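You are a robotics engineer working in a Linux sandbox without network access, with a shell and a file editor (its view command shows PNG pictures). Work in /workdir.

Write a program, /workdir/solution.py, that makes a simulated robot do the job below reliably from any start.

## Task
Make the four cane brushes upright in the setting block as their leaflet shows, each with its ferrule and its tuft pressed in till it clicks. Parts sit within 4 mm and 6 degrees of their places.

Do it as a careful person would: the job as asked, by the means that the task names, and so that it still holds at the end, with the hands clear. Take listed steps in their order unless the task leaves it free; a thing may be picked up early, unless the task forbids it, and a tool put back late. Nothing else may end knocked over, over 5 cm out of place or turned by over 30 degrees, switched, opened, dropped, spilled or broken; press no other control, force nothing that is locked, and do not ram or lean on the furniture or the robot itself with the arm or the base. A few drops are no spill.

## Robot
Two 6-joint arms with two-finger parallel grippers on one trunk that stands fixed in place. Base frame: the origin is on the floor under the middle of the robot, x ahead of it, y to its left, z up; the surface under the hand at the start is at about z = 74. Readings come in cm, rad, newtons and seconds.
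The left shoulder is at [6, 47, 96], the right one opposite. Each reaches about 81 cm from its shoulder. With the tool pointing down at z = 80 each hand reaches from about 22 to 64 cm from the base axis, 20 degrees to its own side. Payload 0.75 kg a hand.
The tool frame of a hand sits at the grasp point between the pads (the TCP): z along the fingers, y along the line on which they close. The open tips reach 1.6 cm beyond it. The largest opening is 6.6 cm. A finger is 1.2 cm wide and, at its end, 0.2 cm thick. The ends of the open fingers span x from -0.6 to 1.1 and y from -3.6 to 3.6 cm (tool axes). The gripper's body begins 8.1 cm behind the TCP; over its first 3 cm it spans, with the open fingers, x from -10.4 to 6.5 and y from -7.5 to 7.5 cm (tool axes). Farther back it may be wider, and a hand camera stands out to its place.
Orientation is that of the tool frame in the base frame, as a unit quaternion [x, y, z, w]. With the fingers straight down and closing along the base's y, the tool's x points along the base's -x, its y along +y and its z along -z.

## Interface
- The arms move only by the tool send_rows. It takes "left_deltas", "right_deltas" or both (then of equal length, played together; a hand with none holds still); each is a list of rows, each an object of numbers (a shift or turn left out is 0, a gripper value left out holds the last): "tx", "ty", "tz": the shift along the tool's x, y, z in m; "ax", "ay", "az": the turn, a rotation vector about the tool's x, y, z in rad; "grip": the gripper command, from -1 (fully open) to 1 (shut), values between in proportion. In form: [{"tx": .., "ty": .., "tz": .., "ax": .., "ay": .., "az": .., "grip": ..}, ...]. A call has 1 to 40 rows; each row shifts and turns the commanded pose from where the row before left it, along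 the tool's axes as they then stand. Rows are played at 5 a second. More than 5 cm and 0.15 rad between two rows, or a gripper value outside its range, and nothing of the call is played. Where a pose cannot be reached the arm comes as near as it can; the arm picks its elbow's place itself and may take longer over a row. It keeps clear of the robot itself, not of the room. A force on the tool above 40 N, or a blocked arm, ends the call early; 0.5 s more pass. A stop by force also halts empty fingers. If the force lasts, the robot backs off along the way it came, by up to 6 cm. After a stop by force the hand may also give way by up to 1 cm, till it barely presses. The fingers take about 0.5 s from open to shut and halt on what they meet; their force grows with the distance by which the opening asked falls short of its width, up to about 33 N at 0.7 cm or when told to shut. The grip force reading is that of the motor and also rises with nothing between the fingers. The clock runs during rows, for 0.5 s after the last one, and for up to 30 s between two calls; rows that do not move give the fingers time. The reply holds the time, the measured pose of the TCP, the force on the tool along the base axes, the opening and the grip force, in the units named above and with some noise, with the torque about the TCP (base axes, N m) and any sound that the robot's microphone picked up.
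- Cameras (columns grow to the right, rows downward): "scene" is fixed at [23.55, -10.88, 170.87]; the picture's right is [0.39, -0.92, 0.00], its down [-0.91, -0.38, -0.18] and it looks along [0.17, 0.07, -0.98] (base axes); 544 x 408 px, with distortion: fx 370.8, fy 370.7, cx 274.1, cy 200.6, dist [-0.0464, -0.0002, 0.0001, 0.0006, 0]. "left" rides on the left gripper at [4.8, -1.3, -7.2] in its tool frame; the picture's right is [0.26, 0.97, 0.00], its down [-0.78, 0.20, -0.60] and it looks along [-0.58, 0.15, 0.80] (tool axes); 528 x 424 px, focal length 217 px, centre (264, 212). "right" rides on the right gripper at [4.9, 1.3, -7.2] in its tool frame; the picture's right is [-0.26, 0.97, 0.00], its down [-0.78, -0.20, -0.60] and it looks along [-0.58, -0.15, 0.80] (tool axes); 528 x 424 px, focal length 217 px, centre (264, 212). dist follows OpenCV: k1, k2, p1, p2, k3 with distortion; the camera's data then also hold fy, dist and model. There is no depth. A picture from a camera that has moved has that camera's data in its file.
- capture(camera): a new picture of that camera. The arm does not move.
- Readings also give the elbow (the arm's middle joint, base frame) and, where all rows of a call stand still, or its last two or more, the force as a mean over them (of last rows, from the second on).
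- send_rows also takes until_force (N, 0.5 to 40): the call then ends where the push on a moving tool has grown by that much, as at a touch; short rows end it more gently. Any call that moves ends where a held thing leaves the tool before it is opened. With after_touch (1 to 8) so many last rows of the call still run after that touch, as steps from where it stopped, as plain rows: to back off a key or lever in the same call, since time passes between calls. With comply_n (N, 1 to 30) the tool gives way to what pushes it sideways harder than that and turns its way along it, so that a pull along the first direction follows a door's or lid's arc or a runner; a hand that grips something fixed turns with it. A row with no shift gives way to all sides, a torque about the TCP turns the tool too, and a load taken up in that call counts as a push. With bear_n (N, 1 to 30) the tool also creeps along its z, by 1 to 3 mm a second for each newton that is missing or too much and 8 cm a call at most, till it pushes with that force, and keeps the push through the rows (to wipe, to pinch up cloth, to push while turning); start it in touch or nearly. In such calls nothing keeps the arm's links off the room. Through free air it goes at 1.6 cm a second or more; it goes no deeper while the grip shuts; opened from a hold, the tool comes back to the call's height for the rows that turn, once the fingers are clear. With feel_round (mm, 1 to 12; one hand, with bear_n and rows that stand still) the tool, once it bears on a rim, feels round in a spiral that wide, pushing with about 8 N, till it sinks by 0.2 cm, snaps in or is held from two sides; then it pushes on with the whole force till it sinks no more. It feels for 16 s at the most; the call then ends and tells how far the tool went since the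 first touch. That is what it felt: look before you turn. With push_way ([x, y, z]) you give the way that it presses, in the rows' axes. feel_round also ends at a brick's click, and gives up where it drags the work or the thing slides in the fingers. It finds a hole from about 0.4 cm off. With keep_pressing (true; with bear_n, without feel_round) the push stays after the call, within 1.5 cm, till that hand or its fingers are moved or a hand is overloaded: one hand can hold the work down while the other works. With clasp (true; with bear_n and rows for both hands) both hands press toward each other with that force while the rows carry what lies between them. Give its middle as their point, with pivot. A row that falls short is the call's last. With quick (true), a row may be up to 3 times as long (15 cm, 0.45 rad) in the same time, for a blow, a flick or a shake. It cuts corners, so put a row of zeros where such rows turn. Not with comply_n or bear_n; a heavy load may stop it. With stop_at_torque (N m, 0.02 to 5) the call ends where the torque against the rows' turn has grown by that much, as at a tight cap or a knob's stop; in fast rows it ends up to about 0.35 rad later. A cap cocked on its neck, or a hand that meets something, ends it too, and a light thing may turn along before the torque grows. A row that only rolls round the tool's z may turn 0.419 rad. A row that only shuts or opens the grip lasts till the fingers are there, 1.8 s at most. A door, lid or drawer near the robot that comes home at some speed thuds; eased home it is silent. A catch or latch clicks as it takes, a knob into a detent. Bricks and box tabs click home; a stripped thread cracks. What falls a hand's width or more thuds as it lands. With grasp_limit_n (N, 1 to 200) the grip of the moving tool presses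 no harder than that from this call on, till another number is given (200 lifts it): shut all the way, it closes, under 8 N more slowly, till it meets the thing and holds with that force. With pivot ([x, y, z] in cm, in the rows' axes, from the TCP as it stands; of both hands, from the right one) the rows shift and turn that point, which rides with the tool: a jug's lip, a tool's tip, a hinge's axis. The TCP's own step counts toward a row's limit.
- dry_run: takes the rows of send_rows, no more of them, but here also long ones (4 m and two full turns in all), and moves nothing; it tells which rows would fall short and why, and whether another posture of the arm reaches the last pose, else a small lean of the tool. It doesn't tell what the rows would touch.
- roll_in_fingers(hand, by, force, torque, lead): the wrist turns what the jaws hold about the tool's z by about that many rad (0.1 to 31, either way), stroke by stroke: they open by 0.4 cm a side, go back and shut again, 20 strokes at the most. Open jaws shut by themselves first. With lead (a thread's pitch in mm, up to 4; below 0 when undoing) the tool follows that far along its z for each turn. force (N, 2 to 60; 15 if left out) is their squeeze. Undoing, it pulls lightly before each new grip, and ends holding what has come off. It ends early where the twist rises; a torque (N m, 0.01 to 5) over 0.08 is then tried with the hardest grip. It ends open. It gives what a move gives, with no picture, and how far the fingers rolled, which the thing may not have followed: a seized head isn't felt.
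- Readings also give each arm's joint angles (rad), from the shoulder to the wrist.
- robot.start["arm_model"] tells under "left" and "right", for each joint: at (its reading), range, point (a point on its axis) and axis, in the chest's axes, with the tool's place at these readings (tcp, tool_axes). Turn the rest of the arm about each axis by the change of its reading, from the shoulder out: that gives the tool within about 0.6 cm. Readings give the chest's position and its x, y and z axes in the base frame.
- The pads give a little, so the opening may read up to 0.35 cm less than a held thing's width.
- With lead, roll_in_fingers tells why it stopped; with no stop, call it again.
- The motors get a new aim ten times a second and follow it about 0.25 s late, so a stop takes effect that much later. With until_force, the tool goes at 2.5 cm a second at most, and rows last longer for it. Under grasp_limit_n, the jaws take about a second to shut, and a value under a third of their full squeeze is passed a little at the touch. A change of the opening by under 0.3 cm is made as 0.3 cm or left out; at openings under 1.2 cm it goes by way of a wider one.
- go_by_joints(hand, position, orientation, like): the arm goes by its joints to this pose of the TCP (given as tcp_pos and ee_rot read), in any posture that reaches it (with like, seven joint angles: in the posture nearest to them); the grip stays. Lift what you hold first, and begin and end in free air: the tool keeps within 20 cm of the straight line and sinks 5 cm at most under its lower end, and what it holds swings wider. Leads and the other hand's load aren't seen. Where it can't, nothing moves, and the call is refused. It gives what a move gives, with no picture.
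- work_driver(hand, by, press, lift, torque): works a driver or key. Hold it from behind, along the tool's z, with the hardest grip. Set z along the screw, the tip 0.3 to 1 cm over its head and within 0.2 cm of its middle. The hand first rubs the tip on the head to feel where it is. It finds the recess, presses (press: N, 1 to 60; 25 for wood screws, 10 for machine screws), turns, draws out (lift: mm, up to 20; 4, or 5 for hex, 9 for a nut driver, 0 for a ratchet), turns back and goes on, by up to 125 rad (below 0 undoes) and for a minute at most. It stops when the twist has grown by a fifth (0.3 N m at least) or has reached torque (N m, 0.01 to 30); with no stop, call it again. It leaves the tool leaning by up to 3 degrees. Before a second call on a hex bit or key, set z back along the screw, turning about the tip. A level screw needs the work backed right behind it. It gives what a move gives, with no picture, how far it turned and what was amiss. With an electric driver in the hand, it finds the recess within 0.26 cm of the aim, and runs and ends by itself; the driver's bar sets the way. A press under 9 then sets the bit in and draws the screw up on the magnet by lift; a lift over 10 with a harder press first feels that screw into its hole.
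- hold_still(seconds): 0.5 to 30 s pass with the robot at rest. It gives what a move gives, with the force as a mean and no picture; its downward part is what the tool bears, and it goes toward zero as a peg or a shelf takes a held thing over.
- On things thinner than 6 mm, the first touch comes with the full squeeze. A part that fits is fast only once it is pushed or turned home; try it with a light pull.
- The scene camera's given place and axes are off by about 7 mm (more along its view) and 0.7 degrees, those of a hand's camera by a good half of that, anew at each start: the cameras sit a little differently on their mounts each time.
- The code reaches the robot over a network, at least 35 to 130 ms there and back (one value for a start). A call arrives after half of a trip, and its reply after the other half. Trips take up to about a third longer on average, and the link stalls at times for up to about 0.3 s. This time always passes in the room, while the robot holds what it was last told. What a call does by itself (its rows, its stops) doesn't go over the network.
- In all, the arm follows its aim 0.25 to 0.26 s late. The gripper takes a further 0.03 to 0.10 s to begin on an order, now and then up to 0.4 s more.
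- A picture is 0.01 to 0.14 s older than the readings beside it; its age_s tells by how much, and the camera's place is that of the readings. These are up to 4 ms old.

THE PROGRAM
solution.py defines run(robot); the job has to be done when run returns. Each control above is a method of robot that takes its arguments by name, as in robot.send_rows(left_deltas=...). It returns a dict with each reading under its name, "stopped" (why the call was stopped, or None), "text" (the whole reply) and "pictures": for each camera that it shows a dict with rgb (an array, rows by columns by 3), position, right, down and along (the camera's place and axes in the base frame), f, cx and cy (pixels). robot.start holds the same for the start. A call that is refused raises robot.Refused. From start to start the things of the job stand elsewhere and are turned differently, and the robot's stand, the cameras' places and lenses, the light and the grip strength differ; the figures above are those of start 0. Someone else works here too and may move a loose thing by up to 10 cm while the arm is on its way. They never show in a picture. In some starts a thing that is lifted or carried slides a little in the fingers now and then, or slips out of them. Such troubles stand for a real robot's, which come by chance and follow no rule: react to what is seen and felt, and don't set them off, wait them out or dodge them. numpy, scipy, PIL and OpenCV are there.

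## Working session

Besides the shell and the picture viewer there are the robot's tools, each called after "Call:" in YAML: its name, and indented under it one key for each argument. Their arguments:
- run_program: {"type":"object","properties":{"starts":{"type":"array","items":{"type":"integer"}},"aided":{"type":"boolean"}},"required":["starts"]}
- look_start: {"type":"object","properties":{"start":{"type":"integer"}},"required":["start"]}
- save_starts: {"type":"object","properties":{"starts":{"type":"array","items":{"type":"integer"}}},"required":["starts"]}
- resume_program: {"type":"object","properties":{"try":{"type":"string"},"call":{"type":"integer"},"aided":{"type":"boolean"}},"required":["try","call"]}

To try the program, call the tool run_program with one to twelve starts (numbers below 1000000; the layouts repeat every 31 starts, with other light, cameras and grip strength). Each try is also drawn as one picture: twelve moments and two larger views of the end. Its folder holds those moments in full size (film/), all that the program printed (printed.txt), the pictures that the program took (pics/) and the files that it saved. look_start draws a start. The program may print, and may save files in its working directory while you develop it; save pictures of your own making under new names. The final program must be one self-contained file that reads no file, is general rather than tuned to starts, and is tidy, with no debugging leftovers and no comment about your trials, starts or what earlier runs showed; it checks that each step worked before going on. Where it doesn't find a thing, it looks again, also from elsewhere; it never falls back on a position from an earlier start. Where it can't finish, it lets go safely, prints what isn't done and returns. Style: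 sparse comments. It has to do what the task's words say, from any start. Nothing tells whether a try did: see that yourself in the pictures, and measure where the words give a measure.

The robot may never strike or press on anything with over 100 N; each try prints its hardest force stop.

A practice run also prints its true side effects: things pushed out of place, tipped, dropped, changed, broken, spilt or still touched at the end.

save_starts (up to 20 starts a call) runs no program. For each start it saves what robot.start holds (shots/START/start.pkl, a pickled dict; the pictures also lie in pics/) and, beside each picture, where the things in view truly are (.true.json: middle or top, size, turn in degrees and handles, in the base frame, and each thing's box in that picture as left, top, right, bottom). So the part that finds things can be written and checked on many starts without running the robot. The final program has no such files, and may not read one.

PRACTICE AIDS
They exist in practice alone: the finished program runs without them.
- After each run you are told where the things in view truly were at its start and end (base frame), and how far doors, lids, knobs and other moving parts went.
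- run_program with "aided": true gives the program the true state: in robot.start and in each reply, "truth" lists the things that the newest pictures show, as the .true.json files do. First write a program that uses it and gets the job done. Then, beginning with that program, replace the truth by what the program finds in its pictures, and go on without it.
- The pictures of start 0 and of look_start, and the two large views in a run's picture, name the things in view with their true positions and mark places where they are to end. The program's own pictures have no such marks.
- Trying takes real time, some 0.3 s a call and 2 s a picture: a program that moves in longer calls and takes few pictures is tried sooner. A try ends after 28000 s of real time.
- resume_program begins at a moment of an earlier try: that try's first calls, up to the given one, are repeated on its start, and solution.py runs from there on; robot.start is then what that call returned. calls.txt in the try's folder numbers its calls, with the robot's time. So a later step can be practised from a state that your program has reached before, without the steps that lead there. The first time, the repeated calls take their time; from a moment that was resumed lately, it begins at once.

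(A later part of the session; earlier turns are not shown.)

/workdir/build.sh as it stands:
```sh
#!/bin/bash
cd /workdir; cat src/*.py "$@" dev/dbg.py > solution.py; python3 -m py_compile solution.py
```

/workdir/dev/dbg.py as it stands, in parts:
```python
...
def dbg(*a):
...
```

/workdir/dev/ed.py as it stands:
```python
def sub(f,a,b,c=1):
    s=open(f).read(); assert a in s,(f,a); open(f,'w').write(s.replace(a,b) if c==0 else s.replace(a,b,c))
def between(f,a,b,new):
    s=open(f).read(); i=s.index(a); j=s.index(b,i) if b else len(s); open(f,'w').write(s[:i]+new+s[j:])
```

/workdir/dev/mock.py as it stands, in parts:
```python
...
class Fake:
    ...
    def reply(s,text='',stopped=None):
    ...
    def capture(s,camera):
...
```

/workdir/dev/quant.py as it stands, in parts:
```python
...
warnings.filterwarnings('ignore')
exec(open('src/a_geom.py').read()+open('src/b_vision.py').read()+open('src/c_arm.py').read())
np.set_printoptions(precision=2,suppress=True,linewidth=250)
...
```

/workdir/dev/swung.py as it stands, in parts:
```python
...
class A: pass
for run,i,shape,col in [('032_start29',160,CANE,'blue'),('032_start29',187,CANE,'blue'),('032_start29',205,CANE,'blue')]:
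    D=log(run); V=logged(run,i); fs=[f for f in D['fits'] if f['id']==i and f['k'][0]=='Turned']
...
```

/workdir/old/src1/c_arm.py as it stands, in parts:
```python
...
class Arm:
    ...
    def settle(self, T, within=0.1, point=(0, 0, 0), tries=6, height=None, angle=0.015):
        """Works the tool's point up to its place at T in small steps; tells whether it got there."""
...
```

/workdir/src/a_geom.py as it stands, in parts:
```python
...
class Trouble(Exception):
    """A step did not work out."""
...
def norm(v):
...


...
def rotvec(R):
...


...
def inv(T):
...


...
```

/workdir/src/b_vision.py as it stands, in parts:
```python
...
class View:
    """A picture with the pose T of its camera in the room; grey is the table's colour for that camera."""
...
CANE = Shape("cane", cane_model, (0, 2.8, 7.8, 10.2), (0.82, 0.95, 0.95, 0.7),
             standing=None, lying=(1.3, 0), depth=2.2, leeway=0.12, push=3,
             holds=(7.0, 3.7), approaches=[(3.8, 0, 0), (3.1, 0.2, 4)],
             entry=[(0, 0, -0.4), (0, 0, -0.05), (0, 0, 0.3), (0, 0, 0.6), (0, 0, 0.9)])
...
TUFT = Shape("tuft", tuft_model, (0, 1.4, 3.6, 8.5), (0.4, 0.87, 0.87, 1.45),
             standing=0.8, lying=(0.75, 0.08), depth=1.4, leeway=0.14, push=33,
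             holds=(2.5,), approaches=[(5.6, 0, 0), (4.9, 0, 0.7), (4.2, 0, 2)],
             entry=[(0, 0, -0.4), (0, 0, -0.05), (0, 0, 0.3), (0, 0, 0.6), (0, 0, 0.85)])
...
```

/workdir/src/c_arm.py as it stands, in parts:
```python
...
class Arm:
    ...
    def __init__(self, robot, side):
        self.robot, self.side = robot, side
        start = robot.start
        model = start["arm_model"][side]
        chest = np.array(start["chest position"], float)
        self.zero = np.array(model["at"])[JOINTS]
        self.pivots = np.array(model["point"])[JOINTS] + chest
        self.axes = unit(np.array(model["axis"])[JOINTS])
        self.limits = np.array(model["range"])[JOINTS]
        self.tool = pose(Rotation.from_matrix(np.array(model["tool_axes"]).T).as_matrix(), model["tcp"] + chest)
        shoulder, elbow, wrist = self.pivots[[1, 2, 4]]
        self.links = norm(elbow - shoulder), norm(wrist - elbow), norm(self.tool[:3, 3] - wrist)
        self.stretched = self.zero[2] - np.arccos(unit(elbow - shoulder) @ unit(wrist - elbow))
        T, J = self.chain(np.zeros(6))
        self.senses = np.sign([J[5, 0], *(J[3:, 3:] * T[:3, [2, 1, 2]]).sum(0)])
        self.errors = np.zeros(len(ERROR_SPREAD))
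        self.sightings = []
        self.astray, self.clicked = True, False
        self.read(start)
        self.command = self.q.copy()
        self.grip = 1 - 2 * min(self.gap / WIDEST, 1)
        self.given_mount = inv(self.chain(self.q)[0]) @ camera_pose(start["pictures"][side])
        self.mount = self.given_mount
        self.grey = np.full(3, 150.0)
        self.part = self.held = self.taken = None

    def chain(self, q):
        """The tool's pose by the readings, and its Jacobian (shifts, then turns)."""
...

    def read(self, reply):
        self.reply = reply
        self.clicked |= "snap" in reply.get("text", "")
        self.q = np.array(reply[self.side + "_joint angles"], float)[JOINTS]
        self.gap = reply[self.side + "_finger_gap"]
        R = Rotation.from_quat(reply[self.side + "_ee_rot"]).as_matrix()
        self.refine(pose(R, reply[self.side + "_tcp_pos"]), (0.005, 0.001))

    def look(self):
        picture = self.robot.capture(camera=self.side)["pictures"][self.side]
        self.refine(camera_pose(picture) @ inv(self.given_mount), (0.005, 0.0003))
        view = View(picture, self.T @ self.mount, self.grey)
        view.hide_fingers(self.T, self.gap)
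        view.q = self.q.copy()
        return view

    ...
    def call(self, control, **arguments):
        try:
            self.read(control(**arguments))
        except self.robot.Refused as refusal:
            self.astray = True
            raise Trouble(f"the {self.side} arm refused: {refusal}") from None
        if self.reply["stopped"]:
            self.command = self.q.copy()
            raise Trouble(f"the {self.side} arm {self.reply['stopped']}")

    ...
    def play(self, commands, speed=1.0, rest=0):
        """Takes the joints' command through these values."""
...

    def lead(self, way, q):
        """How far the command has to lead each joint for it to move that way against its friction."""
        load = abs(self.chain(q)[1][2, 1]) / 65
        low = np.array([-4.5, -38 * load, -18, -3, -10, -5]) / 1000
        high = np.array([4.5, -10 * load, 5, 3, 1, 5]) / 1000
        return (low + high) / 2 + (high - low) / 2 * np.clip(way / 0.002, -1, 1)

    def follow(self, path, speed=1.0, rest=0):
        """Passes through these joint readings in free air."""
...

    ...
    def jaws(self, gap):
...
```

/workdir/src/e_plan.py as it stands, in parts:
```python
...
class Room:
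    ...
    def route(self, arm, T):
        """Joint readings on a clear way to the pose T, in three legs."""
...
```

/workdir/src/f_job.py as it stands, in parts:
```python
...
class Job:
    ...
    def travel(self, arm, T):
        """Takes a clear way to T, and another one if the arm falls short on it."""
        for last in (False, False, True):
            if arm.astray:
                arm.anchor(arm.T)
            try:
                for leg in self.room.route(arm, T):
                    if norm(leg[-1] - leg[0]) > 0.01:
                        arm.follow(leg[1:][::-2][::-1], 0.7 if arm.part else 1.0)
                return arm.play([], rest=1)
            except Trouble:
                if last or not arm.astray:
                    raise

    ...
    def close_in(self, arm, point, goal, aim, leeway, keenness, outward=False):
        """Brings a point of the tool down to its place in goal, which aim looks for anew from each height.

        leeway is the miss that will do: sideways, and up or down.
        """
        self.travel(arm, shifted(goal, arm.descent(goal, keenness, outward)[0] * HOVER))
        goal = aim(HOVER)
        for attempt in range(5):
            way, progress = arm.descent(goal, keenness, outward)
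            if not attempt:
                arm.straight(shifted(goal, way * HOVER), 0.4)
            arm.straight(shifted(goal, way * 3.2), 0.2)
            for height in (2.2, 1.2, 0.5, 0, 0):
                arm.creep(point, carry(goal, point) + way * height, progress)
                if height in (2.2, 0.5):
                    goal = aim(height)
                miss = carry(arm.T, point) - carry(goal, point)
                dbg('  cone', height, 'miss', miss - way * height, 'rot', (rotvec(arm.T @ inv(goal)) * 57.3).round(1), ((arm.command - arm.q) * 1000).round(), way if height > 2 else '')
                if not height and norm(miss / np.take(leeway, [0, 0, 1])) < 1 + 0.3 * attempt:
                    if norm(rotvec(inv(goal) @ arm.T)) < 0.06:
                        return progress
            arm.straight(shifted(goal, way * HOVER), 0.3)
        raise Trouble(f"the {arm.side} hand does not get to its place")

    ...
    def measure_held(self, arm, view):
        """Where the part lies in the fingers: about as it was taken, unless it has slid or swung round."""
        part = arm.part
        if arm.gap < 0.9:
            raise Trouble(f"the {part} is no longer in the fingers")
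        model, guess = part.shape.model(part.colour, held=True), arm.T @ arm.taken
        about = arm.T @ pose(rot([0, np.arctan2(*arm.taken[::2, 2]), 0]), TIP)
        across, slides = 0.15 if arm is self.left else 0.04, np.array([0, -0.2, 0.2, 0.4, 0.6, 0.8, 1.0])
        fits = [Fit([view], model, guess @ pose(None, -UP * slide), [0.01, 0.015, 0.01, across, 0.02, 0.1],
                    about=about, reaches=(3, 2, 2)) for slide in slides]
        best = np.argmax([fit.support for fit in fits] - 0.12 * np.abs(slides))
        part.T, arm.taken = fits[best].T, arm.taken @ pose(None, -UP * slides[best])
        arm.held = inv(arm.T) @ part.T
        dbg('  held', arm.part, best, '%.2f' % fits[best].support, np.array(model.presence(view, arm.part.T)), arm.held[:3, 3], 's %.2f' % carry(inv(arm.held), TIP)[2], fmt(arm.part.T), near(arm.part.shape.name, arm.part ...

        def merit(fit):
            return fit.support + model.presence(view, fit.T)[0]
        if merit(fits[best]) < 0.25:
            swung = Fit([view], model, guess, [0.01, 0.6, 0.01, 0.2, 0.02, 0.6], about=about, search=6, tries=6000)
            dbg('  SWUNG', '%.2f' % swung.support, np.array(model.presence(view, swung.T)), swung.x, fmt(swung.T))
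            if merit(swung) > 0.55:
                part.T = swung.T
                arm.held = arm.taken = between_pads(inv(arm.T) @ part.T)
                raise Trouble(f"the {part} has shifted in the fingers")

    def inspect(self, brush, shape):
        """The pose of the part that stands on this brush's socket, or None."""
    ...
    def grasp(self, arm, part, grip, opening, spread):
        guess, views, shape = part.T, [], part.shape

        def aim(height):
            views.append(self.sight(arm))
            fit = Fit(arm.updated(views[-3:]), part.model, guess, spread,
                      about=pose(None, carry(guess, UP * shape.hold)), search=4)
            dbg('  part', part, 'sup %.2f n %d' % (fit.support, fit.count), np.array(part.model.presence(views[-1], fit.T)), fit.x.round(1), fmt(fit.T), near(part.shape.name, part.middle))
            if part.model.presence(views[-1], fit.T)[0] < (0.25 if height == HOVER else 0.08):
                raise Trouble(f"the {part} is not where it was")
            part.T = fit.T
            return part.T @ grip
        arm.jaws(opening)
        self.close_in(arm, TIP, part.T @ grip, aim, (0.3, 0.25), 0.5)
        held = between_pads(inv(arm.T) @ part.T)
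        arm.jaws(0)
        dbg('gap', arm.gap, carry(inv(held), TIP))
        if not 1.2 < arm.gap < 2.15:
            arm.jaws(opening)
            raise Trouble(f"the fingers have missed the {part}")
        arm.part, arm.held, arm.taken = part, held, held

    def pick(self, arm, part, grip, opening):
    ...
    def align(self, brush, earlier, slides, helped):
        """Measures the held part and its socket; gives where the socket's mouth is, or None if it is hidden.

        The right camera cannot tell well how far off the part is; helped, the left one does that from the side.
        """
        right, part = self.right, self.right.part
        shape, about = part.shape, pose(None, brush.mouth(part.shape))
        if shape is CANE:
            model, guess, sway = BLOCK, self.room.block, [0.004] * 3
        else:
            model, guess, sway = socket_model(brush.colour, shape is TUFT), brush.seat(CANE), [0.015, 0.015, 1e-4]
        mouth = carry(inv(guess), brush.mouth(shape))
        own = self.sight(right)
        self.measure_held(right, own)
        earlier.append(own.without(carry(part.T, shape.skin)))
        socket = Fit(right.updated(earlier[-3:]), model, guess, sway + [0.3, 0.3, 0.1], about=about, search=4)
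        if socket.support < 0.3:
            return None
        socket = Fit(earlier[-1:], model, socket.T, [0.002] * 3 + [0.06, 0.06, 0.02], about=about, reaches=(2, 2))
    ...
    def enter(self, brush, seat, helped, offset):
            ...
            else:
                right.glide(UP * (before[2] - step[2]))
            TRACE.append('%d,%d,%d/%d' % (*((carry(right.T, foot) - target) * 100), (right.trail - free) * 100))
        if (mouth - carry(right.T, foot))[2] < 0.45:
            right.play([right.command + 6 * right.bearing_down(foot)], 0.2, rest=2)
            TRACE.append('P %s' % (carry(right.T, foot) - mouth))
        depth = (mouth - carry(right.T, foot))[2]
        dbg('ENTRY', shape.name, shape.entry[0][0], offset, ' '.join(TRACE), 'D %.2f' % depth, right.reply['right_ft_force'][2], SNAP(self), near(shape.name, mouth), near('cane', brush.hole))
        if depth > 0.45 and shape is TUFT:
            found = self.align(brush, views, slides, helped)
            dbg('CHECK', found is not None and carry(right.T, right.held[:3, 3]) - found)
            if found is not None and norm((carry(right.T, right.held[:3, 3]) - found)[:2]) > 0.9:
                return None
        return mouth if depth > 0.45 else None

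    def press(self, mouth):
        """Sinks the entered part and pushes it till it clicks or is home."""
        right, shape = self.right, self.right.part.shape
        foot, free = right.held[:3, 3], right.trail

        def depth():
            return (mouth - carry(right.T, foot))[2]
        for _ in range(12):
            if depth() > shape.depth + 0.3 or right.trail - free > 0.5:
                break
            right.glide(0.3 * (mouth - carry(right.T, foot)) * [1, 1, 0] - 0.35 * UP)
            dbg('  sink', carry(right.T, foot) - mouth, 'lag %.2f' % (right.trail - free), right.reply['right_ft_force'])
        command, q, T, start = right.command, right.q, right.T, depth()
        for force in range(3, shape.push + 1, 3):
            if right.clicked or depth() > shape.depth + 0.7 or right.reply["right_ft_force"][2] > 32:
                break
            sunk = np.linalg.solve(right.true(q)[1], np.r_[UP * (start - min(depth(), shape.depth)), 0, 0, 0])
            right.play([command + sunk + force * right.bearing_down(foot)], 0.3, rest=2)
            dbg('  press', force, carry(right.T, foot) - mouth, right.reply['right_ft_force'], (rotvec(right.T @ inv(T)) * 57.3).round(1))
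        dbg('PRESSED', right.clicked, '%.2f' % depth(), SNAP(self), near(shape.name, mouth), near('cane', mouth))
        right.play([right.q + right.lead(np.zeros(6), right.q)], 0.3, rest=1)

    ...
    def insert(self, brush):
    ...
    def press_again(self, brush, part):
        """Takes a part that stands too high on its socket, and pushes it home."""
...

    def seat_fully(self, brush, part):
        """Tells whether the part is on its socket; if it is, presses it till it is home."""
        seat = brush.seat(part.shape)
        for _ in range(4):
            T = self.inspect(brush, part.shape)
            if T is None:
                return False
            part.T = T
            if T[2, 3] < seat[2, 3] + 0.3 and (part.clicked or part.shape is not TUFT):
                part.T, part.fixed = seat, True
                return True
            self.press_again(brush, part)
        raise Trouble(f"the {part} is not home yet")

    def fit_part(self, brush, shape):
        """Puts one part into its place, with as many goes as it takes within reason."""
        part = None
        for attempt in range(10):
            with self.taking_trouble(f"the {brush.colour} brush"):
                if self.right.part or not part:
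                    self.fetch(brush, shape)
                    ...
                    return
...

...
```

```bash
cd /workdir && cat > /tmp/e3.py <<'E'
import sys; sys.path.insert(0,'dev')
from ed import *
J='src/f_job.py'; A='src/c_arm.py'
sub(J,"                return arm.play([], rest=1)\n","                return arm.settle()\n")
sub(J,'''        raise Trouble(f"the {arm.side} hand does not get to its place")''','''        arm.astray = True
        raise Trouble(f"the {arm.side} hand does not get to its place")''')
sub(A,'''    def lead(self, way, q):''','''    def settle(self):
        """Comes to rest in free air, where the tool has to point as it was commanded."""
        self.play([], rest=1)
        meant = self.chain(self.command - self.lead(np.zeros(6), self.q))[0]
        if norm(rotvec(meant @ inv(self.chain(self.q)[0]))) > 0.08:
            self.command, self.astray = self.q.copy(), True
            raise Trouble(f"the {self.side} arm has strayed from its command")

    def lead(self, way, q):''')
sub(A,'''        self.astray, self.clicked = True, False
''','''        self.astray = True
        self.part = self.held = self.taken = None
''')
sub(A,'''        self.grey = np.full(3, 150.0)
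        self.part = self.held = self.taken = None
''','''        self.grey = np.full(3, 150.0)
''')
sub(A,'''    def read(self, reply):
        self.reply = reply
        self.clicked |= "snap" in reply.get("text", "")
''','''    def listen(self, reply):
        if self.part and "snap" in reply["text"]:
            self.part.clicked = True
        return reply

    def read(self, reply):
        self.reply = self.listen(reply)
''')
sub(A,'''    def look(self):
        picture = self.robot.capture(camera=self.side)["pictures"][self.side]
''','''    def picture(self):
        return self.listen(self.robot.capture(camera=self.side))["pictures"][self.side]

    def look(self):
        picture = self.picture()
''')
sub(A,'''        picture = self.robot.capture(camera=self.side)["pictures"][self.side]
        self.grey = np.median(picture["rgb"]''','''        self.grey = np.median(self.picture()["rgb"]''')
sub(A,'''        picture = self.robot.capture(camera=self.side)["pictures"][self.side]
        view, fingers, fits = View(picture, ''','''        view, fingers, fits = View(self.picture(), ''')
sub(J,"        arm.part, arm.held, arm.taken = part, held, held\n","        arm.part, arm.held, arm.taken, part.clicked = part, held, held, False\n")
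sub(J,"if right.clicked or depth() > shape.depth + 0.7 or right.reply[\"right_ft_force\"][2] > 32:","if right.part.clicked or depth() > shape.depth + 0.7 or right.reply[\"right_ft_force\"][2] > 30:")
sub(J,"dbg('PRESSED', right.clicked,","dbg('PRESSED', right.part.clicked,")
sub(J,'''        right, part = self.right, self.right.part
        right.clicked = False
        with contextlib.suppress(Trouble):
            self.press(mouth)
        part.clicked |= right.clicked
''','''        right = self.right
        with contextlib.suppress(Trouble):
            self.press(mouth)
''')
sub(J,'''        if depth > 0.45 and shape is TUFT:
''','''        if right.part.clicked:
            return mouth
        if depth > 0.45 and shape is TUFT:
''')
between(J,'''    def seat_fully(''','''    def fit_part(''','''    def seat_fully(self, brush, part):
        """Tells whether the part is on its socket; if it is, presses it till it is home.

        A tuft that lies home without a click has to bear two more full pushes.
        """
        seat = brush.seat(part.shape)
        for pushes in range(4):
            T = self.inspect(brush, part.shape)
            if T is None:
                return False
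            part.T = T
            if T[2, 3] < seat[2, 3] + 0.3 and (part.clicked or part.shape is not TUFT or pushes > 1):
                part.T, part.fixed = seat, True
                return True
            self.press_again(brush, part)
        raise Trouble(f"the {part} is not home yet")

''')
sub(J,"        if merit(fits[best]) < 0.25:","        if merit(fits[best]) < (0.6 if part.shape is CANE else 0.25):")
sub(J,"if merit(swung) > 0.55:","if merit(swung) > max(0.55, merit(fits[best]) + 0.2):")
E
python3 /tmp/e3.py && sed -i "s/for run,i,shape,col in \[/for run,i,shape,col in [('034_start94',120,CANE,'red'),('034_start94',132,CANE,'red'),/" dev/swung.py && python3 dev/swung.py 2>&1 | cut -c1-170; sed -n '/    def press(/,/def push_home/p' src/f_job.py
```

```text
  held red cane 1 0.16 [0.29 0.89] [3.94 0.01 1.32] s 3.53 [44.44 -0.01 85.71]/[-1.4 -0.  88.6] 
  SWUNG 0.48 [0.56 0.81] [-0.71  0.96  0.32  4.74 -2.46 -0.43] [43.67  1.26 85.79]/[ 14.  -28.9  57.3]
the red cane has shifted in the fingers 0.5308436250486107
0.49062156677246094
  held red cane 0 0.17 [0.28 0.92] [3.94 0.02 1.27] s 3.52 [44.42  0.42 85.34]/[-2.2  0.8 87.7] 
  SWUNG 0.36 [0.46 0.78] [ 0.42  0.9  -0.05  2.97 -1.56 -1.77] [43.68  1.78 84.67]/[ 12.  -26.4  60.6]
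the red cane has shifted in the fingers 0.4985548705310015
0.3394472599029541
  held blue cane 0 0.04 [0.14 0.97] [4.15 0.01 0.9 ] s 3.73 [42.48  2.36 83.7 ]/[-0.4  0.2 89.6] 
  SWUNG 0.21 [0.24 0.72] [-0.17  1.52  0.08  0.69 -0.07 -1.54] [41.29  4.83 84.25]/[ 19.6 -45.3  38.2]
0.36855649948120117
  held blue cane 0 0.02 [0.12 0.97] [4.12 0.   0.93] s 3.70 [42.42  2.14 83.95]/[-0.5  0.1 89.5] 
  SWUNG 0.14 [0.2  0.75] [-0.38  1.69  0.22  0.54 -0.49 -0.82] [41.1   4.86 85.23]/[ 21.4 -50.   31.9]
0.3963141441345215
  held blue cane 0 0.03 [0.08 0.97] [4.11 0.01 0.9 ] s 3.69 [42.43  2.46 83.9 ]/[-0.3 -0.3 89.6] 
  SWUNG 0.23 [0.12 0.83] [ 0.57  1.79 -0.34  0.36 -0.1  -1.39] [41.1   5.29 85.03]/[ 21.6 -53.   28.4]
0.36775851249694824
    def press(self, mouth):
        """Sinks the entered part and pushes it till it clicks or is home."""
        right, shape = self.right, self.right.part.shape
        foot, free = right.held[:3, 3], right.trail

        def depth():
            return (mouth - carry(right.T, foot))[2]
        for _ in range(12):
            if depth() > shape.depth + 0.3 or right.trail - free > 0.5:
                break
            right.glide(0.3 * (mouth - carry(right.T, foot)) * [1, 1, 0] - 0.35 * UP)
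            dbg('  sink', carry(right.T, foot) - mouth, 'lag %.2f' % (right.trail - free), right.reply['right_ft_force'])
        command, q, T, start = right.command, right.q, right.T, depth()
        for force in range(3, shape.push + 1, 3):
            if right.part.clicked or depth() > shape.depth + 0.7 or right.reply["right_ft_force"][2] > 30:
                break
            sunk = np.linalg.solve(right.true(q)[1], np.r_[UP * (start - min(depth(), shape.depth)), 0, 0, 0])
            right.play([command + sunk + force * right.bearing_down(foot)], 0.3, rest=2)
            dbg('  press', force, carry(right.T, foot) - mouth, right.reply['right_ft_force'], (rotvec(right.T @ inv(T)) * 57.3).round(1))
        dbg('PRESSED', right.part.clicked, '%.2f' % depth(), SNAP(self), near(shape.name, mouth), near('cane', mouth))
        right.play([right.q + right.lead(np.zeros(6), right.q)], 0.3, rest=1)

    def push_home(self, mouth):
```

```bash
cd /workdir && cat > /tmp/e4.py <<'E'
import sys; sys.path.insert(0,'dev')
from ed import *
J='src/f_job.py'
sub(J,"        if merit(fits[best]) < (0.6 if part.shape is CANE else 0.25):","        doubtful, convincing = (0.6, 0.3) if part.shape is CANE else (0.25, 0.55)\n        if merit(fits[best]) < doubtful:")
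sub(J,"if merit(swung) > max(0.55, merit(fits[best]) + 0.2):","if merit(swung) > max(convincing, merit(fits[best]) + 0.15):")
E
python3 /tmp/e4.py; python3 dev/swung.py 2>&1 | grep -c shifted
python3 - <<'E'
import re,glob
best=[]
for f in sorted(glob.glob('/workdir/runs/0*/dbg.txt')):
    shape=None; m=0
    for l in open(f):
        if '=====' in l: shape=l.split()[3] if len(l.split())>3 else None
        if shape=='ferrule':
            if 'snap' in l: print('SNAP',f,l[:80])
            if '  press' in l:
                g=re.findall(r'\[(-?[\d.]+), (-?[\d.]+), (-?[\d.]+)\]',l)
                if g: m=max(m,float(g[0][2]))
    if m: best.append((m,f[14:-8]))
print(sorted(best)[-8:])
E
ls v | head -30
```

```text
5
[(20.7, '033_start87'), (20.9, '033_start80'), (21.8, '033_start79'), (22.0, '031_start21'), (22.3, '033_start90'), (29.8, '019_start1'), (33.8, '026_start7'), (36.7, '026_start1')]
a.png
all0.png
all1.png
all2.png
all3.png
feas.txt
left.png
m.png
m1.png
m1.txt
m2.txt
right.png
scene.png
```

```bash
cd /workdir && cat > dev/drop.py <<'E'
MAXTR=30
_rng=np.random.default_rng(); _dropped=set(); _S={'armed':None}
_gb=Job.get_bearings
def _get(self):
    _gb(self); keep=sorted(_rng.choice(4,2,replace=False)); self.brushes=[self.brushes[i] for i in keep]
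Job.get_bearings=_get
_fp=Job.fit_part
def _fit(self,brush,shape):
    _S['armed']='right' if shape is not CANE or _rng.random()<0.4 else 'left'; return _fp(self,brush,shape)
Job.fit_part=_fit
_tv=Job.travel
def _travel(self,arm,T):
    if arm.part and _S['armed']==arm.side and not arm.astray and not (self.left.part and self.right.part):
        _S['armed']=None; path=sum(self.room.route(arm,T),[]); n=max(2,int(len(path)*_rng.random()**1.5))
        arm.follow(path[1:n],0.7); dbg('PRACTICE release',arm.part,arm.T[:3,3]); arm.jaws(arm.gap+2.5); arm.play([],rest=4); arm.jaws(0)
        raise Trouble('released for practice')
    return _tv(self,arm,T)
Job.travel=_travel
E
./build.sh && (python3 dev/mock.py 5 0.01 2>&1 | tail -8); sed -n '/def recover/,/def stand_clear/p' src/f_job.py | head -5; ./build.sh dev/drop.py; python3 dev/mock.py 6 2>&1 | tail -8
```

```text
  return _methods._mean(a, axis=axis, dtype=dtype,
numpy/_core/_methods.py:136: RuntimeWarning: invalid value encountered in divide
  ret = um.true_divide(
Trouble with the white brush: the right arm stopped: the held thing left the tool.
Trouble with the black brush: the right arm stopped: the held thing left the tool.
Trouble with the black brush: the pine tuft had to be moved first.
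All four brushes are made.
robot 1519 s, cpu 96 s
    def recover(self):
        """After a trouble: forgets what is no longer held and lifts the hands clear."""
        for arm in self.arms:
            with contextlib.suppress(Trouble):
                arm.play([], rest=2)
Trouble with the white brush: no hand gets at the coconut tuft.
Trouble with the white brush: no hand gets at the coconut tuft.
Trouble with the white brush: no hand gets at the coconut tuft.
Trouble with the white brush: no hand gets at the coconut tuft.
Trouble with the white brush: no hand gets at the coconut tuft.
Trouble with the white brush: no hand gets at the coconut tuft.
Not done: the tuft of the white brush.
robot 1174 s, cpu 89 s
```

```bash
cd /workdir && cp -r src old/src_035 && ./build.sh dev/drop.py
```

```text
(no output)
```

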